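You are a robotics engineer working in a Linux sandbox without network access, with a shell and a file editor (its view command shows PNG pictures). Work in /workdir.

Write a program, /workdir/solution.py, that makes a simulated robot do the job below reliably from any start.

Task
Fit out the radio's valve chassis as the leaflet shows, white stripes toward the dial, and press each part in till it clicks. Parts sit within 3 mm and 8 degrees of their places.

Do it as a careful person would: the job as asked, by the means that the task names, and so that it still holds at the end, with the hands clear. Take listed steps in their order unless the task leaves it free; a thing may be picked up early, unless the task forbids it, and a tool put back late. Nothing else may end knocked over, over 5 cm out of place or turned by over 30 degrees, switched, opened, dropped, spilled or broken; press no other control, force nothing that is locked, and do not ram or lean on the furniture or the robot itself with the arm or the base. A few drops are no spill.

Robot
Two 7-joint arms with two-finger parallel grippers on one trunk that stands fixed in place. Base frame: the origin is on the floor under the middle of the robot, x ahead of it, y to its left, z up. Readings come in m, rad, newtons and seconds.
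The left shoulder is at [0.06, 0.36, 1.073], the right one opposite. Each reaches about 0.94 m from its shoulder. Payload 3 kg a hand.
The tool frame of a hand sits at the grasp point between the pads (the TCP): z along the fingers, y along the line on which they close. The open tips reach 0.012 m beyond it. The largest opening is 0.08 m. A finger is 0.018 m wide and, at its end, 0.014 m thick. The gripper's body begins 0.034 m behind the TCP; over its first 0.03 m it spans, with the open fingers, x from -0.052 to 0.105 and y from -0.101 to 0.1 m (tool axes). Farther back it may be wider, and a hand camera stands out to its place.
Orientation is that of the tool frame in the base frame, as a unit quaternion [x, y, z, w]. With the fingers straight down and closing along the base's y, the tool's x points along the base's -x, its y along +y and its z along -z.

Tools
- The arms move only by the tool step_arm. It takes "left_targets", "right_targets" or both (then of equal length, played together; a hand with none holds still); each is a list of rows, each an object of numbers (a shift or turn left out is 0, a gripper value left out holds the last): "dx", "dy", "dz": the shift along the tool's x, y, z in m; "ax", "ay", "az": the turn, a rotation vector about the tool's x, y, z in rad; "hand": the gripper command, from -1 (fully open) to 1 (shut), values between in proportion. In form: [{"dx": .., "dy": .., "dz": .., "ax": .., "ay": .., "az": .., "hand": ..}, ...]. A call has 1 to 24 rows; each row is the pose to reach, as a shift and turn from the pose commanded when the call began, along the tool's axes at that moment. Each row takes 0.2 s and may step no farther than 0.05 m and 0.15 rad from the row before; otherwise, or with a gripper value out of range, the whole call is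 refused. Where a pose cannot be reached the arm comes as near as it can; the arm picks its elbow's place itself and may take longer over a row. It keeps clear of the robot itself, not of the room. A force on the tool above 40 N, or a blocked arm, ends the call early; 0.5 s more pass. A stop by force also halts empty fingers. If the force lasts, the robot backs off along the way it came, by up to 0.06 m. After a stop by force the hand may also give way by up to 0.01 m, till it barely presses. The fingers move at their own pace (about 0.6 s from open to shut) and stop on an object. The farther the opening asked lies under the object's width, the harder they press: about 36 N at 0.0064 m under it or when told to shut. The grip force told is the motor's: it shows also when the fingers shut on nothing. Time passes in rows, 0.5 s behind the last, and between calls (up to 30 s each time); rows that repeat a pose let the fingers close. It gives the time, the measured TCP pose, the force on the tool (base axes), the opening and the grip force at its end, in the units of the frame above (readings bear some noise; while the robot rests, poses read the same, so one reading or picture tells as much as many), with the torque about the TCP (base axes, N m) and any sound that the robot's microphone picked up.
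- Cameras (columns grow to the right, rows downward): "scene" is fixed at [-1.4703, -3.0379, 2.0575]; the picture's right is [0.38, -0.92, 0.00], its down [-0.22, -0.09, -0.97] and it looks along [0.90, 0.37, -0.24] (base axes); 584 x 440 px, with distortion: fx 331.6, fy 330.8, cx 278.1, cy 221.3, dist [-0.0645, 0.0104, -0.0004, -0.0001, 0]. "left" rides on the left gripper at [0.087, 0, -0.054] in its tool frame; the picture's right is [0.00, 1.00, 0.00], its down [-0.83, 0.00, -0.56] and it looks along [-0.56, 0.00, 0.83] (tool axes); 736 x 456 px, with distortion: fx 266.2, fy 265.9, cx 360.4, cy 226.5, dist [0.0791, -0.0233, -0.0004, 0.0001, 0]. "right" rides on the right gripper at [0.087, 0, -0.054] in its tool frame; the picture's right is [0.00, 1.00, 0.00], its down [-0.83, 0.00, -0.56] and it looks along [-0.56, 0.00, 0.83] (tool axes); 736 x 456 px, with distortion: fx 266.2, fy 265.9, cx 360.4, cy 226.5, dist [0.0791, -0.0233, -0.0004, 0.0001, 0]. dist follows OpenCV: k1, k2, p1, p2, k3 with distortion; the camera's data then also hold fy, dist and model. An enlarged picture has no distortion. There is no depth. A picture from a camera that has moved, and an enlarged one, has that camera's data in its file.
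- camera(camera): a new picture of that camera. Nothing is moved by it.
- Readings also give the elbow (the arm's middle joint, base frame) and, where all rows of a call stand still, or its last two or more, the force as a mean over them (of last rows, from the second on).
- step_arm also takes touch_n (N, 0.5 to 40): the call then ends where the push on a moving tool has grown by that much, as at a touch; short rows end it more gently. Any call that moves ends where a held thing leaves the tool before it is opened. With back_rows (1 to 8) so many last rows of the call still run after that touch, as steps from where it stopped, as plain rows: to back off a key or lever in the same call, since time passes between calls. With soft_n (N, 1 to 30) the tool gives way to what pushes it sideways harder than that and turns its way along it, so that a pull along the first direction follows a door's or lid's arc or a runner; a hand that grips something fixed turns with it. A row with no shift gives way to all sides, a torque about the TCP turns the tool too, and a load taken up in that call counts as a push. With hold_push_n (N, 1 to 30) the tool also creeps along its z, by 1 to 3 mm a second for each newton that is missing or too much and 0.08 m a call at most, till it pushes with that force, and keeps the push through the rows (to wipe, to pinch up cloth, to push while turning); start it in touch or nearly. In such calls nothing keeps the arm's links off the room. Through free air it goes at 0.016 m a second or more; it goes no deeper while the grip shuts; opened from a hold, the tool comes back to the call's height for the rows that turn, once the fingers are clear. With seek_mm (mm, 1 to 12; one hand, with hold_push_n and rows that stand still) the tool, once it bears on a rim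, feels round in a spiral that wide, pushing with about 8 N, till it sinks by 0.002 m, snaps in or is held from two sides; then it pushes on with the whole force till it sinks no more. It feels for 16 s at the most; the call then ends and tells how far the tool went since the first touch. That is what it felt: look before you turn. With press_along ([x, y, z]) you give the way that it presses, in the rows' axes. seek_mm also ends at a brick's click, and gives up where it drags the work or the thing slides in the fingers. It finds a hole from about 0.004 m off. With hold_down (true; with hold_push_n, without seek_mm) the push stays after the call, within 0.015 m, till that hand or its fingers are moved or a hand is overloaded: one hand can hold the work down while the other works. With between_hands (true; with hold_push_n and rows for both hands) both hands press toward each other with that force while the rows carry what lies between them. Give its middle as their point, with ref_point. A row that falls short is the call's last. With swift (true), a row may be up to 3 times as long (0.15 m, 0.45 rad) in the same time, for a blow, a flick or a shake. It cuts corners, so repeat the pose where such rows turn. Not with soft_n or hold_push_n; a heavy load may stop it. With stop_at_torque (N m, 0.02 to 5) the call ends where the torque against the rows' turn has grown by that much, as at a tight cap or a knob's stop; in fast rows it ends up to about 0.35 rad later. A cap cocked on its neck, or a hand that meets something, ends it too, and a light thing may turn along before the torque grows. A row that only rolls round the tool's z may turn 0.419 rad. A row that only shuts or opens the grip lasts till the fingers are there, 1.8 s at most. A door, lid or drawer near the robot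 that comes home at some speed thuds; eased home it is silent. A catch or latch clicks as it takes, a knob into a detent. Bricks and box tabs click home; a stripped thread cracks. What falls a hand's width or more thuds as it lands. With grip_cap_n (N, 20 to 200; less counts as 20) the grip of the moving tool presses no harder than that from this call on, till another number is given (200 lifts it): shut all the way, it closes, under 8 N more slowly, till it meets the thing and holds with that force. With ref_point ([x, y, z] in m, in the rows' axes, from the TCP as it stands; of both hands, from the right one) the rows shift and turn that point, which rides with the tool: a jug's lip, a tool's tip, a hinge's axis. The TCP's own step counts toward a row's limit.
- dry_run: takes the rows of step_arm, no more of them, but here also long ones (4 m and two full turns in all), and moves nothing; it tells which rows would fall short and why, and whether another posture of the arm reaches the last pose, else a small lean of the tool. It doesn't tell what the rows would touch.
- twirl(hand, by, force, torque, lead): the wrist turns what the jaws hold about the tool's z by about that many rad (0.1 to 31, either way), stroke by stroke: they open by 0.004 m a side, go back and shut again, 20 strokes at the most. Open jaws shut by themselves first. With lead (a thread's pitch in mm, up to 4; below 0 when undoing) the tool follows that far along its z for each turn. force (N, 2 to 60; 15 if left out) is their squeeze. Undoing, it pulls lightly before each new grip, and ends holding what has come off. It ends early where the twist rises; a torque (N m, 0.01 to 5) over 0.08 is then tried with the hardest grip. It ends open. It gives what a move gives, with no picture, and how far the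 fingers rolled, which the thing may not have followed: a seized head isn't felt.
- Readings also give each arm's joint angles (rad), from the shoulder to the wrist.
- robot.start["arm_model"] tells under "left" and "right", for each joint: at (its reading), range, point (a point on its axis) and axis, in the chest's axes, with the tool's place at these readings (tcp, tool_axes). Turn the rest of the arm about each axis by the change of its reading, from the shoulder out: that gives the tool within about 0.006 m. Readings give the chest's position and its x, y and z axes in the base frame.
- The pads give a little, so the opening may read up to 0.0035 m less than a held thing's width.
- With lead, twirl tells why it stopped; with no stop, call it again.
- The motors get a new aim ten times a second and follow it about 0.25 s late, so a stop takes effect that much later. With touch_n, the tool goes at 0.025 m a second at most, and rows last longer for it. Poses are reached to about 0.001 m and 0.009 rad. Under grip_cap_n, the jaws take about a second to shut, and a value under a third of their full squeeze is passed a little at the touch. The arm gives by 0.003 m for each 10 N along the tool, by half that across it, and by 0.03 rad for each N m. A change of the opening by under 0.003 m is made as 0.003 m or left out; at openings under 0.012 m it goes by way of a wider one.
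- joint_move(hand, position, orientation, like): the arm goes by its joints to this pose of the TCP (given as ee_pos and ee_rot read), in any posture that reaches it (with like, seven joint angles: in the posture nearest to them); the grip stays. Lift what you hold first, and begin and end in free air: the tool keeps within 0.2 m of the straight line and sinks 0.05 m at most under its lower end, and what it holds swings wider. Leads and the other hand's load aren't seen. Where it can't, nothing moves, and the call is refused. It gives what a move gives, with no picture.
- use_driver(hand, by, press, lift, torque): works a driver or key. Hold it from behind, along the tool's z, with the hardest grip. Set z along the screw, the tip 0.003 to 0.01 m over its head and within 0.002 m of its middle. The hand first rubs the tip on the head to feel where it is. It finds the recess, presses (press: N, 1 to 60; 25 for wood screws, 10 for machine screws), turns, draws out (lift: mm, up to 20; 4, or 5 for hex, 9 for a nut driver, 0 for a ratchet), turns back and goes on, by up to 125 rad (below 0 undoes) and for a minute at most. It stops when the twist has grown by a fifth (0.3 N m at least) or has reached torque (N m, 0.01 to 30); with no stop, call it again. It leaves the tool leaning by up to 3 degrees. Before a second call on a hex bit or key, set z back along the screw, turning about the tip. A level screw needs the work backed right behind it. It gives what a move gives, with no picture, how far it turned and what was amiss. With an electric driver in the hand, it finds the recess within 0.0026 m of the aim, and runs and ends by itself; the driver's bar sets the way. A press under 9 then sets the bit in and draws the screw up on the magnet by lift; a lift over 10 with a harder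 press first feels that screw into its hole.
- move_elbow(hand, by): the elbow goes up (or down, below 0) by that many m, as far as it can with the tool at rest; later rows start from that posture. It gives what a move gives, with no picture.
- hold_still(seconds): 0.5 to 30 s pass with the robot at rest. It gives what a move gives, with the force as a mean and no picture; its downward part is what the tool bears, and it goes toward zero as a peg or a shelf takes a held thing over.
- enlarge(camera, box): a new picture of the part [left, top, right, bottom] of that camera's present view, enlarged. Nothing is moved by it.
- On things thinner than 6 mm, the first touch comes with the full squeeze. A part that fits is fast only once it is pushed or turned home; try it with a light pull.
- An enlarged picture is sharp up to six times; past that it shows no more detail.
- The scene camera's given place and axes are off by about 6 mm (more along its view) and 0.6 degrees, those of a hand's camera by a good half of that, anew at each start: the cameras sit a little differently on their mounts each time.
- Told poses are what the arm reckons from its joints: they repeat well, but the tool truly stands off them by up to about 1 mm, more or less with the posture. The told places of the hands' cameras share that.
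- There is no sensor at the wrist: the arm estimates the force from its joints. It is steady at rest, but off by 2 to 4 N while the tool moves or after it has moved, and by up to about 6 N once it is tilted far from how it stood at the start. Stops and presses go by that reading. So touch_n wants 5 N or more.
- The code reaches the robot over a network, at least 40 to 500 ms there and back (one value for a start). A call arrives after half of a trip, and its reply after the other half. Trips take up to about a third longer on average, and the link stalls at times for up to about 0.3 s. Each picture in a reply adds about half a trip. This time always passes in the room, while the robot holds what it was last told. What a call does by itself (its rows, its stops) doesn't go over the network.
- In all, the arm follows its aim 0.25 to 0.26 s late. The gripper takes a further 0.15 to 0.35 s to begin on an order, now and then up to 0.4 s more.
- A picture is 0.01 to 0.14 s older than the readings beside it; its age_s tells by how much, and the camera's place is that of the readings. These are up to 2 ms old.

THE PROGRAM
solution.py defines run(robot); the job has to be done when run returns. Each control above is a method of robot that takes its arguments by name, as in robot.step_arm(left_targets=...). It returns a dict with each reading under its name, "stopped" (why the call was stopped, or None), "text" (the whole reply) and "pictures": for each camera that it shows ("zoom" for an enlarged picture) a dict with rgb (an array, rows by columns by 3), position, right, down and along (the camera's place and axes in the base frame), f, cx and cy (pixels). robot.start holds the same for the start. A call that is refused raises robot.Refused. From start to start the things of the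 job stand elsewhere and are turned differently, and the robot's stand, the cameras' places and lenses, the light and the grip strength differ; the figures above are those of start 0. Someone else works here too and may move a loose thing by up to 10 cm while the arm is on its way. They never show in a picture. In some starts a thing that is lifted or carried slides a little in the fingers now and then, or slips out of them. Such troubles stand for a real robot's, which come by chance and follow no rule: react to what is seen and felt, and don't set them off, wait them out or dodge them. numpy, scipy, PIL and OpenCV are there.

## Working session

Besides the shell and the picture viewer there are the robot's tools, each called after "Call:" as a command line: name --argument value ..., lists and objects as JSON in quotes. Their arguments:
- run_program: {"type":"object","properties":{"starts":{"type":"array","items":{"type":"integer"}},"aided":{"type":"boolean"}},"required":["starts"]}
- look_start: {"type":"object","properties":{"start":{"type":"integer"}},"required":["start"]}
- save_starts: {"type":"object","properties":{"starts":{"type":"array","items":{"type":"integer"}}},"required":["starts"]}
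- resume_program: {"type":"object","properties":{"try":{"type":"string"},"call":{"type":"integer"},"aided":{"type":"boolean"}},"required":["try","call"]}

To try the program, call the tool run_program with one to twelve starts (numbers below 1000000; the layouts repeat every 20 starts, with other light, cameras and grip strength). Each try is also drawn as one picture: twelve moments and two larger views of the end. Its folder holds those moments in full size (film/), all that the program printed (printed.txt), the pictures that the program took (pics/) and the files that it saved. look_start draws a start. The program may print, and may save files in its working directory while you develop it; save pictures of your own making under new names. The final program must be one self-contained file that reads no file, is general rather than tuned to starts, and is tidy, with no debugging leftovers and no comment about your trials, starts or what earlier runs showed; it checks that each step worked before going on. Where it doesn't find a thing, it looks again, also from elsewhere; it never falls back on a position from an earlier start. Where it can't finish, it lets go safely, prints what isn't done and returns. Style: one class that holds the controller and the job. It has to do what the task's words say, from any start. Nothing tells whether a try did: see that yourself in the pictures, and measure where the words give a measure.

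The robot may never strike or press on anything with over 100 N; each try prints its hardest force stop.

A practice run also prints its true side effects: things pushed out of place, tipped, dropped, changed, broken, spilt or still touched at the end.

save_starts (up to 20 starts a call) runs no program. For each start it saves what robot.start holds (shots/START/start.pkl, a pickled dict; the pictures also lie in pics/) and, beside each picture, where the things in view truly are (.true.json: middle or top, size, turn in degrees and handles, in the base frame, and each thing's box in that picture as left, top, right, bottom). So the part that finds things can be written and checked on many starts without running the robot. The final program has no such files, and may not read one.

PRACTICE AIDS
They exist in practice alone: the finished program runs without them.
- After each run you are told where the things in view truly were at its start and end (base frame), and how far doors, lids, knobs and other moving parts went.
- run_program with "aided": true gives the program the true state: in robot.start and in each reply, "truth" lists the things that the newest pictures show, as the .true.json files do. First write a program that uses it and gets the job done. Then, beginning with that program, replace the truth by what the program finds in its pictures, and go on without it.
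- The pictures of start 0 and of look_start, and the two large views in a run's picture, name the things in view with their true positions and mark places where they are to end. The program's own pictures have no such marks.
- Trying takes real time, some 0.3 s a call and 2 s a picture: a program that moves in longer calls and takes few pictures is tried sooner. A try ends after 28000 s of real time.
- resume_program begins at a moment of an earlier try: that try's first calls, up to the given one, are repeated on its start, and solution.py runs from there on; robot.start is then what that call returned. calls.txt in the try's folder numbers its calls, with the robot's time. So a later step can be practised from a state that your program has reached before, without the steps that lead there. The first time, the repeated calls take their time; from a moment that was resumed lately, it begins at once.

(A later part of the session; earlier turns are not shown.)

```bash
cd /workdir && md5sum solution.py main.py main_v4.py main_v6.py && wc -l main.py main_v4.py && cat mkdev.sh
```

```text
5ad155f06ed0297680ecc1563033ebac  solution.py
9af237c5cdbd939680915b456184958b  main.py
5ad155f06ed0297680ecc1563033ebac  main_v4.py
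9af237c5cdbd939680915b456184958b  main_v6.py
  1331 main.py
  1290 main_v4.py
  2621 total
cd /workdir; (cat main.py; echo "DROPS=${1:-[]};PARTS=${2:-None};STATE=None"; cat devfoot.py) > solution.py; python -m py_compile solution.py
```

```bash
cd /workdir && sed -n 1,420p main.py
```

```text
"""Fit out the radio's valve chassis as its leaflet shows.

All things are found with the hand cameras. The socket holes give the chassis and
calibrate the cameras; parts are found by fitting their outlines to edges. Above its
socket a part is measured again as it sits in the fingers, in one picture with the holes.

Poses are 4x4 matrices in metres. The measures of things are listed in millimetres, in
frames with x away from the robot, y to its left and z up; a part's frame lies under
its base, with the stripe toward -x.
"""
from contextlib import suppress
from itertools import product
from types import SimpleNamespace

import cv2
import numpy as np
from numpy.linalg import inv, norm
from scipy.optimize import least_squares
from scipy.spatial.distance import cdist
from scipy.spatial.transform import Rotation

MM = 0.001
DEG = np.pi / 180
UP = np.array([0.0, 0.0, 1.0])
SIDE = {'left': 1, 'right': -1}

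# Heights above the floor.
TABLE, PLATE, RACK, DECK, SOCKET_TOP = 0.740, 0.752, 0.772, 0.785, 0.804
CARRY_HEIGHT, TRAVEL_HEIGHT, TURN_HEIGHT = 0.955, 1.02, 1.08
BED_X = 0.605  # the free strip between the table's edge and the chassis

# The leaflet: the parts of each step, and their sockets on the chassis.
STEPS = [('orange', 'green'), ('back can', 'front can', 'blue', 'round', 'tall'), ('fuse', 'grey', 'red', 'gold')]
SOCKETS = {
    'orange': (42, 136), 'green': (-42, 136),
    'back can': (42, 136), 'front can': (-42, 136),
    'blue': (42, -68), 'round': (42, 0), 'tall': (42, 68),
    'fuse': (-42, -136), 'grey': (-42, -68), 'red': (-42, 0), 'gold': (-42, 68),
}
COVERED = {'back can': 'orange', 'front can': 'green'}
# Each part's place on its board: board, x, y, turn in degrees.
STORES = {
    'orange': ('coils', -73, 66, -20), 'green': ('coils', -73, -66, 25),
    'back can': ('coils', 74, 40, 0), 'front can': ('coils', 74, -40, 0),
    'blue': ('coils', 0, 66, 15), 'fuse': ('coils', -73, 0, 0),
    'round': ('valves', 0, 0, -15), 'tall': ('valves', 0, 66, 30),
    'grey': ('valves', -73, 0, 10), 'red': ('valves', -73, 66, 20),
    'gold': ('valves', -73, -66, -25),
}

# Shapes: (radius, height) along the side, rims that show as edges, pins, grip heights.
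PIN_LENGTH, PIN_RADIUS, POCKET_RADIUS = 16, 1.46, 11.5
FOUR_PINS = [(-9.75, 0), (0, 8), (0, -8), (6.5, 0)]
BASE = [(15.82, 0), (15.82, 23.5), (15.1, 24)]
COIL = SimpleNamespace(
    side=BASE + [(14.5, 24.1), (14.5, 27), (15.65, 27.1), (15.65, 61), (14.5, 61.1), (14.5, 66)],
    rims=[(13.8, 66)], pins=FOUR_PINS, grips=(45, 48, 53))
CAN = SimpleNamespace(
    side=[(26.22, 0), (26.22, 89), (24.1, 92)],
    rims=[(26.22, 0), (26.22, 89), (24.1, 92)], pins=[], grips=(69, 73, 78))
FUSE = SimpleNamespace(
    side=[(16.9, 0), (16.9, 32)], half=np.array([8, 16.9, 16]), rounding=2.8,
    pins=[(0, 8.5), (0, -8.5)], grips=(21, 23))
POCKET = SimpleNamespace(pins=[])
SHAPES = {
    'orange': COIL, 'green': COIL, 'back can': CAN, 'front can': CAN, 'fuse': FUSE,
    'blue': SimpleNamespace(
        side=[(15.82, 0), (15.82, 23), (17.42, 24), (17.42, 82), (15.75, 86.7)],
        rims=[(17.3, 23.9), (15.75, 86.7)], pins=FOUR_PINS, grips=(60, 65, 70)),
    'round': SimpleNamespace(
        side=BASE + [(20.5, 46), (22.7, 60), (19.8, 72), (12, 81), (4, 84)],
        rims=[], pins=FOUR_PINS, grips=(60,)),
    'tall': SimpleNamespace(
        side=BASE + [(21.8, 57), (21.8, 62), (14.5, 88), (14.5, 101), (4, 108)],
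        rims=[], pins=FOUR_PINS, grips=(60, 92)),
    'grey': SimpleNamespace(
        side=BASE + [(19.4, 45), (19.4, 52), (14.5, 70), (14.5, 81), (4, 88)],
        rims=[(15.2, 24)], pins=FOUR_PINS, grips=(49, 75)),
    'red': SimpleNamespace(
        side=BASE + [(16.8, 37), (16.8, 52), (12.1, 66), (4, 72)],
        rims=[(15.2, 24)], pins=FOUR_PINS, grips=(45, 49)),
    'gold': SimpleNamespace(
        side=BASE + [(17.9, 41), (17.9, 60), (13.2, 74), (4, 82)],
        rims=[(15.2, 24)], pins=FOUR_PINS, grips=(51, 56)),
}
BODY, STRIPE, PINS, WHOLE = 1, 2, 4, 7  # features of an outline
# How far a guessed pose may be off, along (mm) and about (rad) the part's axes.
STANDING = (2, 2, 0.02, 1e-4, 1e-4, 0.05)
HELD = (2, 2, 2, 0.03, 0.03, 0.05)
HELD_SQUARELY = (1, 1, 3, 0.006, 0.004, 0.05)
LYING = (5, 5, 5, 0.1, 0.1, 0.1)

# Boxes round the gripper in the tool frame, and round one finger from its pad outward.
PALM_BOXES = MM * np.array([
    ((-20, -102, -60), (20, 102, -34)), ((-27, -102, -120), (27, 102, -60)), ((-53, -19, -88), (-27, 19, -44)),
    ((74, -19, -88), (112, 19, -47)), ((27, -8, -102), (80, 8, -68)), ((-46, -46, -230), (46, 90, -100))])
FINGER_BOXES = MM * np.array([
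    ((-10, 0, -9), (10, 15, 12)), ((-11, 6, -20), (11, 22, -9)), ((-12, 8, -36), (12, 27, -20))])
PARKING = {'left': (0.42, 0.44, 0), 'right': (0.36, -0.62, -40)}  # x, y, yaw in degrees
EASY_POSTURE = [0, 0.3, 0, 1.9, 0, 0.7, 0]
FIRST_LOOK = {'chassis': (0.78, 0.12), 'valves': (0.74, 0.44), 'coils': (0.74, -0.2)}  # where a search begins
# Views of the chassis: back and across from its middle, height, yaw and tilt in degrees.
CALIBRATION_VIEWS = [(0.12, 0.1, 1.02, -25, 0), (0.15, -0.04, 0.99, 20, 0), (0.16, 0.04, 0.93, -8, 20),
                     (0.13, 0.17, 0.96, -45, 10), (0.17, 0, 1.05, 0, 0), (0.12, 0.05, 1.0, -15, 5)]
OVERVIEWS = [(0.12, 0, 0), (0.02, 0.08, -45), (0.02, -0.08, 45)]
SEARCH_SPOTS = list(product((0.67, 0.9), (-0.34, -0.1, 0.14, 0.38, 0.62)))
ARM_LIMIT_Y, ARM_LIMIT_Z = 0.58, 0.82  # keep elbow and wrist off the wall and the table
FOREARM_RADIUS, KNUCKLE = 0.068, 0.075
ELBOW_ROOM = 0.13  # parts nearer than this to a fallen one may be in the hand's way
TRIES = 20  # trips and searches that may be spent on one part


def frame(position=(0, 0, 0), yaw=0.0, turn=None):
    pose = np.eye(4)
    pose[:3, :3] = Rotation.from_rotvec([0, 0, yaw] if turn is None else turn).as_matrix()
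    pose[:3, 3] = position
    return pose


def hand_pose(position, yaw, tilt):
    """Fingers down, heading along yaw and tipped forward by tilt."""
    return frame(position, yaw) @ frame(turn=[0, np.pi - tilt, 0])


def raised(pose, by):
    return frame(UP * by) @ pose


def at_height(pose, z):
    return raised(pose, z - pose[2, 3])


def hovering(tool, z):
    """The pose at height z from which a grip is approached, with the part in the camera's view."""
    return at_height(frame(-0.08 * tool[:3, 2]) @ tool, z)


def poses_along(shape, middles, axes, back=(0.001, 0, -1)):
    """Poses of a part with these middles and axes, turned so that x points toward back."""
    side = unit(np.cross(axes, back))
    columns = np.cross(side, axes), side, axes, middles - axes * shape.side[-1][1] * MM / 2
    poses = np.tile(np.eye(4), (len(middles), 1, 1))
    poses[:, :3] = np.stack(np.broadcast_arrays(*columns), -1)
    return poses


def middle_of(shape, pose):
    return apply(pose, UP * shape.side[-1][1] * MM / 2)


def half_thickness(shape, direction):
    """Half the size (mm) of a part along one of its own directions, across its axis."""
    return FUSE.half @ np.abs(direction) if shape is FUSE else max(shape.side)[0]


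def upward_axis(pose):
    """The one of a pose's own axes, with its sign, that points most nearly up."""
    return (np.arange(3) == abs(pose[2, :3]).argmax()) * np.sign(pose[2, :3])


def underside(pose):
    """The turn about a lying part's axis from its x to the side that it lies on."""
    x, y, _ = upward_axis(pose)
    return np.arctan2(-y, -x) if x or y else 0.0


def resting_slack(pose, shift, turn):
    """The slack of a part that can only slide and turn on what it lies on."""
    upward = upward_axis(pose) != 0
    return np.r_[np.where(upward, 0.3, shift), np.where(upward, turn, 0.005)]


def stands(pose):
    return pose[2, 2] > 0.97


def upside_down(pose):
    return pose[2, 2] < -0.97


def fallen_features(shape, pose):
    """What can be counted on to show when a part's turn about its own axis is not known."""
    return WHOLE if shape is FUSE and not stands(pose) else BODY


def apply(pose, points):
    """Points moved by one pose, or by each of a stack of poses."""
    if pose.ndim == 3:
        return points @ pose[:, :3, :3].transpose(0, 2, 1) + pose[:, None, :3, 3]
    return np.asarray(points) @ pose[:3, :3].T + pose[:3, 3]


def offset(start, end):
    """Shift and rotation vector from one pose to another, in the first one's axes."""
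    change = inv(start) @ end
    return np.r_[change[:3, 3], Rotation.from_matrix(change[:3, :3]).as_rotvec()]


def near(first, second, distance, angle):
    change = offset(first, second)
    return norm(change[:3]) < distance and norm(change[3:]) < angle


def yaw_of(pose):
    return np.arctan2(pose[1, 0] - pose[0, 1], pose[0, 0] + pose[1, 1])


def unit(vectors):
    return vectors / norm(vectors, axis=-1, keepdims=True)


class ChassisFitter:
    """Controller and job. A step that goes wrong raises RuntimeError and is tried anew."""

    def __init__(self, robot):
        self.robot = robot
        self.troubles = (RuntimeError, ValueError, robot.Refused)
        self.now = robot.start
        self.lens = {}
        for hand in SIDE:
            view = self.view_of(hand, robot.start['pictures'][hand])
            self.lens[hand] = SimpleNamespace(
                on_tool=inv(self.tool(hand)) @ view.told, f=view.f, centre=view.centre,
                size=np.array(view.rgb.shape[1::-1]))
        self.arms = {hand: {key: np.array(value) for key, value in robot.start['arm_model'][hand].items()}
                     for hand in SIDE}
        self.mount = {hand: np.zeros(6) for hand in SIDE}
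        self.chassis = frame((*FIRST_LOOK['chassis'], SOCKET_TOP))
        self.boards = {}
        self.loose = {}
        self.fitted = []
        self.unsure = set()
        self.hand = None
        self.held = None
        self.clicked = set()
        self.failed = []  # tool poses at which a trip went wrong
        self.tries = dict.fromkeys(SOCKETS, TRIES)

    # ---- Moving

    def tool(self, hand):
        turn = Rotation.from_quat(self.now[f'{hand}_ee_rot']).as_rotvec()
        return frame(self.now[f'{hand}_ee_pos'], turn=turn)

    def call(self, control, **arguments):
        self.now = getattr(self.robot, control)(**arguments)
        if self.held and 'heard: snap' in self.now['text']:
            self.clicked.add(self.held.name)
        return self.now['stopped']

    def move(self, goal, step=0.035, opening=None, rest=0, **options):
        """Take the working hand straight to goal. Returns why it was stopped, if it was."""
        for _ in range(8):
            way = offset(self.tool(self.hand), goal)
            count = int(max(norm(way[:3]) / step, norm(way[3:]) / 0.12)) + 1
            taken = min(count, 24 - rest)
            rows = [dict(zip(('dx', 'dy', 'dz', 'ax', 'ay', 'az'), map(float, way * i / count)))
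                    for i in [*range(1, taken + 1), *[taken] * rest]]
            if opening is not None:
                rows = [dict(row, hand=float(1 - opening / 0.04)) for row in rows]
            stopped = self.call('step_arm', **{f'{self.hand}_targets': rows}, **options)
            if stopped or taken == count:
                break
        return stopped

    def go(self, goal, **options):
        """Move through free air and check the arrival."""
        for _ in range(2):
            stopped = self.move(goal, **options)
            self.check_grip()
            if near(self.tool(self.hand), goal, 0.006, 0.05):
                return
        raise RuntimeError(f'the hand did not get there ({stopped or "out of reach"})')

    def settle(self, goal):
        for _ in range(3):
            self.move(goal, step=0.012, rest=1)
            if near(self.tool(self.hand), goal, 0.0004, 0.005):
                break

    def set_jaws(self, opening):
        self.move(self.tool(self.hand), opening=opening, rest=4)
        return self.now[f'{self.hand}_width']

    def rise(self, height=TRAVEL_HEIGHT):
        pose = self.tool(self.hand)
        if pose[2, 3] < height - 0.005:
            self.move(at_height(pose, height))

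    def move_joints(self, goal, posture):
        try:
            self.call('joint_move', hand=self.hand, position=goal[:3, 3].tolist(), like=list(map(float, posture)),
                      orientation=Rotation.from_matrix(goal[:3, :3]).as_quat().tolist())
        except self.robot.Refused:
            return False
        return True

    def swing(self, goal, posture=EASY_POSTURE):
        """Take the hand by the joints, high over the table, to goal in about that posture.
        A way that is too long for one move is made in stages."""
        self.rise(TURN_HEIGHT if self.held else TRAVEL_HEIGHT)
        if self.move_joints(goal, posture):
            return
        places = np.linspace(self.tool(self.hand)[:3, 3], goal[:3, 3], 7)
        for place, angles in zip(places[1:-1], np.linspace(self.now[f'{self.hand}_joint angles'], posture, 7)[1:]):
            stage = self.arm_pose(self.hand, angles)[0]
            stage[:3, 3] = place
            self.move_joints(stage, angles)
        if not self.move_joints(goal, posture):
            self.move(goal, touch_n=8)

    def park(self):
        if self.hand:
            x, y, yaw = PARKING[self.hand]
            self.swing(hand_pose((x, y, 1.05), yaw * DEG, 0))
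        self.hand = None

    def use(self, hand):
        """One hand works at a time; the other waits at its own side."""
        if hand != self.hand:
            self.park()
            self.hand = hand

    # ---- Pictures

    @staticmethod
    def view_of(hand, picture):
        axes = np.c_[picture['right'], picture['down'], picture['along']]
        return SimpleNamespace(
            hand=hand, told=frame(picture['position'], turn=Rotation.from_matrix(axes).as_rotvec()),
            f=picture['f'], centre=np.array([picture['cx'], picture['cy']]),
            rgb=np.asarray(picture['rgb'], np.float32), blurred={}, depth=None)

    def look(self, points, margin):
        """An enlarged picture of the points, with margin metres to spare round them."""
        lens = self.lens[self.hand]
        local = apply(inv(self.tool(self.hand) @ lens.on_tool), np.atleast_2d(points))
        depth = np.maximum(local[:, 2:], 0.03)
        pixels, spare = local[:, :2] / depth * lens.f + lens.centre, margin / depth * lens.f
        low = np.clip((pixels - spare).min(0), 0, lens.size)
        high = np.clip((pixels + spare).max(0), 0, lens.size)
        half = np.clip(((high - low) / lens.size).max(), 0.2, 0.99) * lens.size / 2
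        middle = np.clip((low + high) / 2, half, lens.size - half)
        box = [int(value) for value in np.r_[middle - half, middle + half]]
        reply = self.robot.enlarge(camera=self.hand, box=box)
        return self.view_of(self.hand, reply['pictures']['zoom'])

    def eye(self, view, mount=None):
        mount = self.mount[view.hand] if mount is None else mount
        return view.told @ frame(mount[:3], turn=mount[3:])

    def project(self, view, points, mount=None):
        local = apply(inv(self.eye(view, mount)), points)
        return local[..., :2] / np.maximum(local[..., 2:], MM) * view.f + view.centre

    def sample(self, view, points, blur=0.8):
        """Colours at a two-dimensional array of points; NaN where the picture does not show them."""
        blur = round(blur, 1)
        if blur not in view.blurred:
            view.blurred[blur] = cv2.GaussianBlur(view.rgb, (0, 0), blur)
        pixels = np.clip(self.project(view, points), -9, 9999).astype(np.float32)
        colours = cv2.remap(view.blurred[blur], pixels, None, cv2.INTER_LINEAR, borderValue=(np.nan,) * 3)
        if view.depth is not None:
            eye = self.eye(view)
            nearest = cv2.remap(view.depth, pixels, None, cv2.INTER_NEAREST)
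            colours[(points - eye[:3, 3]) @ eye[:3, 2] > nearest] = np.nan
        return colours

    def cover(self, view, name):
        """Note in a picture how far off the other parts are, to leave out what they hide."""
        view.depth = np.full(view.rgb.shape[:2], 9, np.float32)
        points = self.other_parts(name)
        depths = apply(inv(self.eye(view)), points)[:, 2]
        for depth, pixel in sorted(zip(depths, self.project(view, points).astype(int).tolist()), reverse=True):
            if depth > 0.01:
                cv2.circle(view.depth, pixel, int(0.005 * view.f / depth), depth - 0.005, -1)
        return view

    def plan_view(self, view, pose, half, step):
        """The picture as seen from above on the plane of pose, and each pixel's point."""
        x, y = (np.arange(-extent, extent + step / 2, step) for extent in half)
        points = apply(pose, np.stack(np.meshgrid(x, y, [0], indexing='ij'), -1)[:, :, 0] * MM)
        return self.sample(view, points), points

    # ---- Finding the chassis and the boards

    def open_sockets(self):
        return [name for name in SOCKETS if name not in self.fitted and SHAPES[name].pins]

    def hole_maps(self, view, pose, half, scale):
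        """For each spot: how well a socket hole fits there, as a disc darker or yellower than its
        ground; how much the spot counts toward the middle of a hole; and its point."""
        image, points = self.plan_view(view, pose, half, 1 / scale)
        seen, image = np.isfinite(image[..., 0]), np.nan_to_num(image)
        lack = np.log(cv2.medianBlur(image.astype(np.uint8), 14 * scale + 1) + 6.0) - np.log(image + 6)
        hole = np.clip(np.maximum(lack[..., 2], 1.5 * (lack[..., 2] - lack[..., 0])) * 5 - 0.6, 0, 1) * seen
        radius = np.hypot(*np.mgrid[-5 * scale:5 * scale + 1, -5 * scale:5 * scale + 1]) / scale
        disc = (radius < 1.8) + 0.25 * (radius < 2.8)  # the brass rim counts less, as it may glint
        halo = abs(radius - 4.2) < 0.5
        core = hole * (1 + 4 * np.clip(lack.mean(-1) - 0.3, 0, 1))
        return cv2.filter2D(hole, -1, disc / disc.sum() - halo / halo.sum()), core, points

    def search_chassis(self, view, guess):
        """The rough pose, well away from guess if need be, that explains most open sockets."""
        best = (-np.inf, guess)
        for turn in range(-24, 25, 3):
            pose = guess @ frame(yaw=turn * DEG)
            match, _, points = self.hole_maps(view, pose, (190, 285), 1)
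            total = -norm(points - guess[:3, 3], axis=-1)
            for name in self.open_sockets():
                pins = np.round(np.add(SHAPES[name].pins, SOCKETS[name])).astype(int)
                socket = np.min([np.roll(match, -pin, (0, 1)) for pin in pins], 0)
                total += (cv2.dilate(socket, np.ones((7, 7))) + 0.2 * socket) * (len(pins) / 4) ** 2
            total, points = total[60:-60, 155:-155], points[60:-60, 155:-155]
            if total.max() > best[0]:
                best = (total.max(), frame(points.reshape(-1, 3)[total.argmax()], yaw_of(pose)))
        return best[1]

    def find_holes(self, view, chassis, slack):
        """Holes within slack mm of where chassis puts them: model points, pixels, sockets."""
```

```bash
cd /workdir && sed -n 420,860p main.py
```

```text
        """Holes within slack mm of where chassis puts them: model points, pixels, sockets."""
        found, scale, half = [], 4, 24
        patch = np.hypot(*np.mgrid[-17:18, -17:18]) < 17
        for name in self.open_sockets():
            socket = np.r_[SOCKETS[name], 0] * MM
            match, core, points = self.hole_maps(view, chassis @ frame(socket), (half, half), scale)
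            spots, n = np.round(np.add(SHAPES[name].pins, half) * scale).astype(int), slack * scale
            total = sum(match[i - n:i + n + 1, j - n:j + n + 1] for i, j in spots)
            total -= 0.02 * np.hypot(*np.mgrid[-n:n + 1, -n:n + 1]) / scale
            spots += np.array(np.unravel_index(total.argmax(), total.shape)) - n
            holes = []
            for pin, (i, j) in zip(SHAPES[name].pins, spots):
                if match[i - 2:i + 3, j - 2:j + 3].max() > 0.6:
                    window = np.s_[i - 17:i + 18, j - 17:j + 18]
                    weight = (core[window] * patch)[..., None]
                    middle = (points[window] * weight).sum((0, 1)) / weight.sum()
                    holes.append((socket + np.r_[pin, 0] * MM, self.project(view, middle), name))
            if len(holes) > len(spots) / 2:  # a stray hole may be anything
                found += holes
        return [np.array(column) for column in zip(*found)] or [np.zeros((0, 3)), np.zeros((0, 2)), np.array([])]

    def fit_chassis(self, view, guess, socket=None):
        """The chassis by the holes in view, most exact at socket; None if they do not fit."""
        model, pixels, owners = self.find_holes(view, guess, 8)
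        if len(model) < (2 if socket == 'fuse' else 4):
            return None
        weight = np.array([1 if owner == socket else 0.3 for owner in owners])[:, None]

        def pose(x):
            return frame((*guess[:2, 3] + x[:2], SOCKET_TOP + x[2]), yaw_of(guess) + x[3])

        def misses(x):
            return (self.project(view, apply(pose(x), model)) - pixels) * 500 / view.f

        def costs(x, scale):
            return np.r_[scale * np.arcsinh(misses(x) * weight / scale).ravel(), x * [10, 10, 400, 8]]

        x = np.zeros(4)
        for scale in (4, 0.3):
            x = least_squares(costs, x, x_scale=MM, args=[scale]).x
        good = (norm(misses(x), axis=1) < 2.5).sum()
        return pose(x) if good >= 0.7 * len(model) else None

    def adjust(self, sightings):
        """Fit the chassis and both camera mounts to the holes seen, allowing for a small error
        of the arm in each picture. Returns whether the sightings agree."""
        spread = np.r_[np.tile([4, 4, 4, 6, 6, 6], 2), np.tile([0.5, 0.5, 0.5, 1, 1, 1], len(sightings))] * MM

        def solution(x):
            errors = (x[3:] * spread).reshape(-1, 6)
            return frame((*x[:2] * MM, SOCKET_TOP), x[2] * MM), dict(zip(SIDE, errors)), errors[2:]

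        def misses(x):
            chassis, mount, arm_errors = solution(x)
            errors = [(self.project(view, apply(chassis, model), mount[view.hand] + error) - pixels) * 3300 / view.f
                      for (view, model, pixels), error in zip(sightings, arm_errors)]
            return np.r_[np.vstack(errors).ravel(), x[3:]]

        start = np.r_[self.chassis[:2, 3] / MM, yaw_of(self.chassis) / MM, 0 * spread]
        result = least_squares(misses, start, loss='soft_l1', f_scale=2)
        if np.quantile(abs(result.fun), 0.9) > 4 or abs(result.x[3:]).max() > 8:
            return False
        self.chassis, self.mount, _ = solution(result.x)
        return True

    def calibrate(self, sightings):
        """Find the chassis from several sides, and with it how the camera sits on the hand."""
        side, earlier = SIDE[self.hand], len(sightings)
        for back, across, z, yaw, tilt in CALIBRATION_VIEWS:
            x, y = self.chassis[:2, 3]
            self.move(hand_pose((x - back, y + across * side, z), yaw * side * DEG, tilt * DEG), rest=1)
            known = len(sightings) > earlier
            view = self.look(apply(self.chassis, [(0, 0.15, 0), (0, -0.15, 0)]), 0.06 if known else 0.1)
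            guess = self.chassis if known else self.search_chassis(view, self.chassis)
            model, pixels, _ = self.find_holes(view, guess, 7)
            if len(model) < 22:
                continue
            self.chassis = guess
            if self.adjust(sightings + [(view, model, pixels)]):
                sightings.append((view, model, pixels))
            if len(sightings) == earlier + 4:
                return
        raise RuntimeError('the chassis is not seen')

    def search_board(self, view, guess):
        """The wooden board near guess, as a rectangle redder than the table; None if absent."""
        best = (0.2, None)
        for turn in range(-24, 25, 2):
            pose = at_height(guess, PLATE) @ frame(yaw=turn * DEG)
            image, points = self.plan_view(view, pose, (280, 270), 2)
            red = np.log(image + 5) @ [1, -0.5, -0.5]
            if np.isfinite(red).mean() < 0.1:
                break
            wood = np.nan_to_num(np.clip((red - np.nanquantile(red, 0.3)) * 12 - 0.9, 0, 1), nan=0.3)
            core, board, ground = (cv2.boxFilter(wood, -1, (107 + n, 117 + n), normalize=False) for n in (-12, 0, 12))
            score = (board - core - (ground - board)) / 2700 * board / (107 * 117)
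            score, points = score[70:-70, 65:-65], points[70:-70, 65:-65]
            if score.max() > best[0]:
                found = frame(points.reshape(-1, 3)[score.argmax()], yaw_of(pose)) @ frame((0.003, 0, 0))
                best = (score.max(), found)
        return best[1]

    # ---- Finding parts

    @staticmethod
    def outline(shape, eye):
        """Edges of shape that show from eye: points (mm), outward normals, and signs that say
        whether the outside is brighter (1), darker (-1) or either (0)."""
        edges = []

        def add(points, along, outward, sign, radius=0.0):
            normals = unit(np.cross(along, points - eye))
            normals *= np.sign((normals * outward).sum(-1))[:, None]
            edges.append((points + radius * normals, normals, np.full(len(points), sign)))

        def line(start, end, outward, sign, radius=0.0, gap=1.5):
            along = np.subtract(end, start)
            count = max(2, int(norm(along) / gap))
            add(start + np.outer((np.arange(count) + 0.5) / count, along), along, outward, sign, radius)

        def ring(radius, z):
            angle = np.arange(0, 2 * np.pi, 1.5 / radius)
            outward = np.c_[np.cos(angle), np.sin(angle), 0 * angle]
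            return outward * radius + UP * z, outward

        def rim(points, outward, sign):
            add(points, np.cross(UP, outward), outward - UP * 0.1, sign)

        def blocked(points, reach):
            ray = points[:, None] + unit(eye - points)[:, None] * reach[:, None]
            if shape is FUSE:
                return (abs(ray - UP * shape.half[2]) < shape.half - shape.rounding / 2).all(-1).any(1)
            radii, heights = np.transpose(shape.side)
            return (norm(ray[..., :2], axis=-1) < np.interp(ray[..., 2], heights, radii, 0, 0) - 0.25).any(1)

        if shape is POCKET:
            rim(*ring(POCKET_RADIUS, 0), 1)
            return edges[0]
        if shape is FUSE:
            core, axes = shape.half - shape.rounding, np.eye(3)
            for i, one, other in product(range(3), (1, -1), (1, -1)):
                faces = axes[i - 1] * one, axes[i - 2] * other
                middle = UP * shape.half[2] + sum(faces) * core
                if np.prod([(eye - middle) @ face - shape.rounding for face in faces]) < 0:
                    line(middle - axes[i] * core, middle + axes[i] * core, sum(faces), 0, shape.rounding)
        else:
            for (r0, z0), (r1, z1) in zip(shape.side, shape.side[1:]):
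                z, slope = np.arange(z0 + 1, z1 - 0.5, 1.5), (r1 - r0) / (z1 - z0)
                r = r0 + slope * (z - z0)
                cosine = (r + slope * (eye[2] - z)) / norm(eye[:2])
                shows = abs(cosine) < 0.95
                for way in (1, -1):
                    angle = np.arctan2(eye[1], eye[0]) + way * np.arccos(cosine[shows])
                    outward = np.c_[np.cos(angle), np.sin(angle), 0 * angle]
                    add(outward * r[shows, None] + np.outer(z[shows], UP), outward * slope + UP, outward,
                        int(z0 == 0 and shape is not CAN))
                if z1 > 30 and shape is not CAN:
                    points, outward = ring(r1, z1)
                    grazed = ~blocked(points, np.arange(-21, 22, 2.0))
                    rim(points[grazed], outward[grazed], 0)
            for radius, z in shape.rims:
                rim(*ring(radius, z), 0)
        if shape.pins is FOUR_PINS:
            rim(*ring(15.72, 0.55), 1)
            for y in (1.95, -1.95):
                line((-16.3, y, 1), (-16.3, y, 23), (0, y, 0), -1, gap=0.8)
            line((-16.3, -1.95, 23), (-16.3, 1.95, 23), UP, -1, gap=0.8)
        for pin, way in product(shape.pins, (1, -1)):
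            root, across = np.r_[pin, 0], way * unit(np.cross(UP, eye))
            line(root - 13 * UP, root, across, 0, PIN_RADIUS)
            line(root - 13.3 * UP + PIN_RADIUS * across, root - PIN_LENGTH * UP + 0.3 * across, across, 0, gap=1)
        points, normals, signs = (np.concatenate(column) for column in zip(*edges))
        shows = ~blocked(points, np.arange(1, 70, 2.0))
        return points[shows], normals[shows], signs[shows]

    def edges(self, view, shape, pose, features, grip=None):
        """These features of the outline, less what the fingers hide at height grip."""
        points, normals, signs = self.outline(shape, apply(inv(pose), self.eye(view)[:3, 3]) / MM)
        keep = np.select([points[:, 2] < 0, signs < 0], [PINS, STRIPE], BODY) & features > 0
        if grip is not None:
            keep &= abs(points[:, 2] - grip) > 13
        return points[keep], normals[keep], signs[keep]

    @staticmethod
    def contrast(inner, outer, signs):
        step = outer - inner
        return np.nan_to_num(np.maximum(np.where(signs, signs * step.mean(-1), norm(step, axis=-1) / 1.7), 0))

    def pixel_size(self, view, pose):
        return norm(pose[:3, 3] - self.eye(view)[:3, 3]) / view.f / MM

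    def scan(self, view, shape, poses, gap, features, grip=None):
        """Edge evidence for each of the poses, which all show the shape much as the middle one."""
        middle, stride = poses[len(poses) // 2], int(1.5 * gap)
        points, normals, signs = (column[::stride] for column in self.edges(view, shape, middle, features, grip))
        if not len(points):
            return np.zeros(len(poses))
        blur = max(0.8, 0.6 * gap / self.pixel_size(view, middle))
        inner, outer = (self.sample(view, apply(poses, (points + way * gap * normals) * MM), blur) for way in (-1, 1))
        edge = self.contrast(inner, outer, signs) / (np.nan_to_num(inner + outer).mean(-1) / 2 + 30)
        return (edge / (edge + 0.25)).mean(1)

    def match(self, view, shape, pose, window, features, grip):
        """For each outline point in view, the way (mm) to the nearest edge and that edge's strength."""
        points, normals, signs = self.edges(view, shape, pose, features, grip)
        if not len(points):
            return points, normals, *np.zeros((3, 0))
        pixel = self.pixel_size(view, pose)
        count = int(5 * window / pixel) + 3
        t = np.arange(-count, count + 1) * pixel / 2
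        colours = self.sample(view, apply(pose, (points[:, None] + t[:, None] * normals[:, None]) * MM))
        edge = self.contrast(colours[:, :-4], colours[:, 4:], signs[:, None])
        edge /= np.nan_to_num(colours).mean((1, 2))[:, None] + 30
        before, here, after, t = edge[:, :-2], edge[:, 1:-1], edge[:, 2:], t[3:-3]
        peaks = ((here >= before) & (here > after)) * here ** 2 / (here ** 2 + 0.08 ** 2)
        best = np.arange(len(points)), (peaks * np.exp(-0.5 * (t / window) ** 2)).argmax(1)
        between = (before - after) / np.minimum(before - 2 * here + after, -1e-6)
        shifts = t[best[1]] + pixel / 4 * np.clip(between[best], -1, 1)
        return points, normals, shifts, peaks[best], np.isfinite(colours).all((1, 2))

    def fit(self, views, shape, pose, slack, features, grip=None):
        """Draw the outline onto the nearest edges. slack (mm, rad) says how far pose may be off.
        Returns the pose and the share of the outline that lies on an edge."""
        pivot = frame(UP * (grip or 0) * MM)
        guess, prior = pose @ pivot, np.diag(0.25 / np.square(slack))
        for window in np.maximum((2, 1.2, 0.8, 0.5, 0.4, 0.4), self.pixel_size(views[0], pose)):
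            matches = [self.match(view, shape, pose, window, features, grip) for view in views]
            points, normals, shifts, strength, in_view = map(np.concatenate, zip(*matches))
            if len(points) < 10:
                return pose, 0.0
            slopes = np.c_[normals, np.cross(points - pivot[:3, 3] / MM, normals)]
            pull = prior @ (offset(pose @ pivot, guess) / [MM, MM, MM, 1, 1, 1])
            change = np.zeros(6)
            for scale in (1, 0.6, 0.4, 0.3):
                weight = strength / (1 + ((shifts - slopes @ change) / (scale * window)) ** 2) ** 1.5
                change = np.linalg.solve(slopes.T @ (slopes * weight[:, None]) + prior,
                                         slopes.T @ (weight * shifts) + pull)
            pose = pose @ pivot @ frame(change[:3] * MM, turn=change[3:]) @ inv(pivot)
        on_edge = strength * (abs(shifts - slopes @ change) < 1.5 * window)
        enough = 0.6 * len(points) if grip is None else min(0.6 * len(points), 60)
        return pose, on_edge @ in_view / max(in_view.sum(), enough)

    def spot(self, view, shape, guess, reach, grip=None):
        """A thing that stands upright within reach mm of guess: its pose and how well it fits."""
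        step = 1 if reach < 20 else 2
        towards = guess[:3, 3] - self.eye(view)[:3, 3]
        facing = np.arctan2(towards[1], towards[0])
        shifts = np.mgrid[-reach:reach + 1:step, -reach:reach + 1:step].reshape(2, -1).T
        poses = np.tile(frame(guess[:3, 3], yaw_of(guess) if shape is FUSE else facing), (len(shifts), 1, 1))
        poses[:, :2, 3] += shifts * MM
        pose = poses[self.scan(view, shape, poses, step, BODY, grip).argmax()]
        if shape.pins:
            turns = np.arange(-72, 73, 3) if shape is not FUSE else np.arange(-24, 25, 3)
            poses = np.array([pose @ frame(yaw=turn * DEG) for turn in turns])
            scores = self.scan(view, shape, poses, 1, BODY if shape is FUSE else STRIPE, grip)
            pose = poses[scores.argmax()] if scores.max() > 0.3 else frame(pose[:3, 3], yaw_of(guess))
        else:
            pose = frame(pose[:3, 3], yaw_of(guess))
        fits = [self.fit([view], shape, start, STANDING, BODY | STRIPE, grip) for start in (guess, pose)]
        pose, quality = max(fits, key=lambda found: found[1] + 0.05 * (found is fits[0]))
        return frame(pose[:3, 3], yaw_of(pose) if shape.pins else yaw_of(guess)), quality

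    def measure_held(self, view):
        """Update how the part sits in the fingers, where it may have slid or swung."""
        held, tool = self.held, self.tool(self.hand)
        shape = SHAPES[held.name]
        features = WHOLE if shape is FUSE or stands(self.loose[held.name]) else BODY
        gripped, pitches = tool @ held.gripped, [0] if shape is CAN else range(-10, 11, 2)
        changes = product(np.arange(-4, 30, 1.5), pitches, range(-4, 5, 2), (-2.5, 0, 2.5))
        poses = np.array([tool @ frame((shift * MM, 0, 0), turn=[roll * DEG, pitch * DEG, 0])
                          @ held.gripped @ frame(-UP * slide * MM) for slide, pitch, roll, shift in changes])
        scores = self.scan(view, shape, poses, 1.3, features, (inv(gripped) @ tool)[2, 3] / MM + 5)
        bands = np.array_split(np.arange(len(poses)), 8)
        tries = [tool @ held.pose, gripped, *(poses[band[scores[band].argmax()]] for band in bands)]
        slack = HELD if shape.pins is FOUR_PINS else HELD_SQUARELY
        fits = [self.fit([view], shape, pose, slack, features, (inv(pose) @ tool)[2, 3] / MM) for pose in tries]
        pose, quality = max(fits, key=lambda found: found[1] + 0.02 * (found is fits[0])
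                            - 0.5 * norm(offset(gripped, found[0])[3:5]))
        if quality < 0.4:
            return False
        if shape is CAN or features == BODY:
            pose = pose @ frame(yaw=offset(pose, gripped)[5])
        held.pose = inv(tool) @ pose
        return True

    # ---- The map of the table

    def seat(self, name):
        z = DECK if SHAPES[name] is CAN else SOCKET_TOP
        return self.chassis @ frame(np.r_[SOCKETS[name], 0] * MM + UP * (z - SOCKET_TOP))

    def store(self, name):
        board, x, y, turn = STORES[name]
        return at_height(self.boards[board] @ frame((x * MM, y * MM, 0), turn * DEG),
                         RACK if SHAPES[name].pins else PLATE)

    def overview(self, place, side, margin=0.25):
        """A picture from high up of the surroundings of a point, from one of three sides."""
        back, across, yaw = OVERVIEWS[side]
        self.swing(hand_pose((min(place[0] - back, 0.74), min(place[1] + across, 0.5), 1.05), yaw * DEG, 0))
        return self.look(place, margin)

    def survey_board(self, board):
        """Find a board; the parts on it go with it."""
        self.use('left' if board == 'valves' else 'right')
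        guess = self.boards.get(board, frame((*FIRST_LOOK[board], PLATE)))
        for attempt in range(3):
            found = self.search_board(self.overview(guess[:3, 3], attempt), guess)
            if found is not None:
                break
        else:
            raise RuntimeError(f'the board of {board} is not seen')
        if board not in self.boards:
            self.boards[board] = found
            self.loose.update({name: self.store(name) for name in STORES if STORES[name][0] == board})
        elif not near(found, guess, 0.008, 4 * DEG):
            self.boards[board] = found
            for name, pose in self.loose.items():
                if abs(offset(guess, pose)[:2]).max() < 0.11:
                    self.loose[name] = found @ inv(guess) @ pose

    def support(self, points):
        """Height of what lies under each point."""
        heights = np.full(len(points), TABLE)
        for board in self.boards.values():
            x, y, _ = apply(inv(board), points).T
            heights[(abs(x) < 0.115) & (abs(y) < 0.105)] = PLATE
            heights[(abs(x + 0.038) < 0.073) & (abs(y) < 0.1)] = RACK
        x, y, _ = apply(inv(self.chassis), points).T
        heights[(abs(x) < 0.08) & (abs(y) < 0.178)] = DECK
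        return heights

    def search_part(self, name):
        """Look for a part that has been moved or has fallen, ever farther from where it was."""
        shape = SHAPES[name]
        self.survey_board(min(self.boards, key=lambda board: norm(offset(self.boards[board], self.loose[name])[:2])))
        last = self.loose[name]
        for spot in [last[:2, 3], *sorted(SEARCH_SPOTS, key=lambda spot: norm(spot - last[:2, 3]))]:
            place = np.r_[spot, RACK]
            views = self.views_round(name, place, 0.15)
            guesses = last, self.seat(name), self.store(name)
            fits = [self.fit_either_way(views, shape, guess) for guess in guesses]
            fits += [self.locate(views, shape, guess, views[0]) for guess in guesses]
            if max(quality for _, quality in fits) < 0.65:
                fits += [self.locate(views, shape, *guess) for guess in self.candidates(views, shape, place)]
            pose, quality = max(fits, key=lambda found: found[1])
            if quality > 0.48:
                views = self.views_round(name, middle_of(shape, pose), 0.065)
                pose, quality = self.fit_either_way(views, shape, pose)
            if quality > 0.58:
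                self.loose[name] = self.resting(shape, pose, yaw_of(last) if stands(last) else 0)
                if stands(pose) and shape.pins is FOUR_PINS:
                    self.find_stripe(name)
                return True
        return False

    def views_round(self, name, place, margin):
        self.use('left' if place[1] > 0 else 'right')
        return [self.cover(self.overview(place, side, margin), name) for side in range(3)]

    @staticmethod
    def resting(shape, pose, yaw):
        """A pose as planning wants it: upright and, if round, turned by yaw; lying with x down;
        or upside down with x away from the robot."""
        if stands(pose):
            return frame(pose[:3, 3], np.arctan(np.tan(yaw_of(pose))) if shape is FUSE else yaw)
        axis = -UP if upside_down(pose) else pose[:3, 2]
        return pose if shape is FUSE else poses_along(shape, middle_of(shape, pose)[None], axis)[0]

    def find_stripe(self, name):
        """Look at a standing part from all round to see which way its stripe points."""
        foot = self.loose[name][:3, 3]
        poses = [frame(foot, turn * DEG) for turn in range(0, 360, 3)]
        scores = np.zeros(len(poses))
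        for yaw in (70, 0, -80, -170):
            self.swing(at_height(frame(foot, yaw * DEG) @ hand_pose((-0.05, 0, 0), 0, 0), 0.99))
            view = self.cover(self.look(foot + UP * 0.02, 0.04), name)
            scores += [self.scan(view, SHAPES[name], pose[None], 1.2, STRIPE)[0] ** 2 for pose in poses]
        self.loose[name] = poses[scores.argmax()]

    def candidates(self, views, shape, place):
        """The likeliest poses round a point of a fallen part or a moved can, each with a picture
        that shows it: by all pictures together, and by each alone in case the part lies propped up."""
        tile = np.mgrid[-45:46:3, -45:46:3, 0:1].reshape(3, -1).T
        spots = place + np.vstack([tile + (x, y, 0) for x, y in product((-93, 0, 93), repeat=2)]) * MM
        spots[:, 2] = self.support(spots)
        poses = [poses_along(CAN, spots + middle_of(CAN, np.eye(4)), UP)] if shape is CAN else []
        for turn, roll in product(range(0, 360, 10), (0, 90) if shape is FUSE else [0]):
            spin = frame(yaw=roll * DEG)
            middles = spots + UP * half_thickness(shape, spin[0, :3]) * MM
            poses.append(poses_along(shape, middles, frame(yaw=turn * DEG)[:3, 0]) @ spin)
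        by_view = np.array([[np.concatenate([self.scan(view, shape, part, 2.2, fallen_features(shape, part[0]))
                                             for part in np.split(stack, 9)]) for stack in poses] for view in views])
        prior = -0.6 * norm(spots - place, axis=1)
        if shape is FUSE:  # it is white, so it has more blue in it than the wood and the table
            tops = (spots + UP * 0.024).reshape(9, -1, 3)
            blue = np.nan_to_num([self.sample(view, tops, 6)[..., 2].ravel() for view in views]).mean(0)
            prior += 0.6 * blue / np.quantile(blue, 0.99)
        for scores, view in zip([by_view.mean(0), *by_view], [views[0], *views]):
            merits = scores.max(0) - 0.6 * scores.mean(0) + prior
            for _ in range(10):
                best = merits.argmax()
                yield poses[scores[:, best].argmax()][best], view
                merits[norm(spots - spots[best], axis=1) < 0.018] = -1

    def locate(self, views, shape, guess, seen_in):
        """Fit a part in any stance to several pictures, from a guess that is unsure in depth."""
        noise, pose, features = np.random.default_rng(0), guess, fallen_features(shape, guess)
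        for depth, across, gap in ((16, 2, 3), (5, 2.5, 2), (2, 1.5, 1.5)):
            ends = apply(pose, np.outer([0, shape.side[-1][1] * MM], UP))
            shifts = noise.normal(size=(2001, 2, 1)) * depth * unit(ends - self.eye(seen_in)[:3, 3])
            shifts += noise.normal(size=shifts.shape) * across
            shifts[len(shifts) // 2] = 0
            ends = ends + shifts * MM
            poses = poses_along(shape, ends.mean(1), unit(ends[:, 1] - ends[:, 0]), pose[:3, 0])
            pose = poses[sum(self.scan(view, shape, poses, gap, features) for view in views).argmax()]
        return self.fit_either_way(views, shape, pose)

    def fit_either_way(self, views, shape, pose):
        """The best fit with either end as the foot; for the fuse also squarely on a face."""
        middle, fits = frame(middle_of(shape, np.eye(4))), []
        for turn in range(0, 360, 90 if shape is FUSE else 180):
            start = pose @ middle @ frame(turn=[turn * DEG, 0, 0]) @ inv(middle)
            found, quality = self.fit(views, shape, start, LYING, fallen_features(shape, start))
            fits.append((found, quality + 0.03 * stands(found)))
            if shape is FUSE and not stands(found):
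                found, quality = self.fit(views, shape, self.levelled(start), resting_slack(start, 5, 0.1), WHOLE)
                fits.append((found, quality + 0.03))
        return max([found for found in fits if self.possible(shape, found[0])],
                   key=lambda found: found[1], default=(pose, 0))

    def possible(self, shape, pose):
        """Whether a part can be there: not sunk into its support or a socket, and its pins in the open."""
        middle = middle_of(shape, pose)
        floor = self.support(middle + np.mgrid[-1:2, -1:2, 0:1].reshape(3, -1).T * 0.008).min()
        sockets = apply(self.chassis, np.c_[list(SOCKETS.values()), [-9] * len(SOCKETS)] * MM)
        if stands(pose) and shape.pins and pose[2, 3] < floor + 0.012:
            return min(norm(offset(self.store(name), pose)[:2]) for name in STORES) < 0.008
        return middle[2] > floor + 0.004 and norm(sockets - middle, axis=1).min() > 0.014

    def levelled(self, pose):
```

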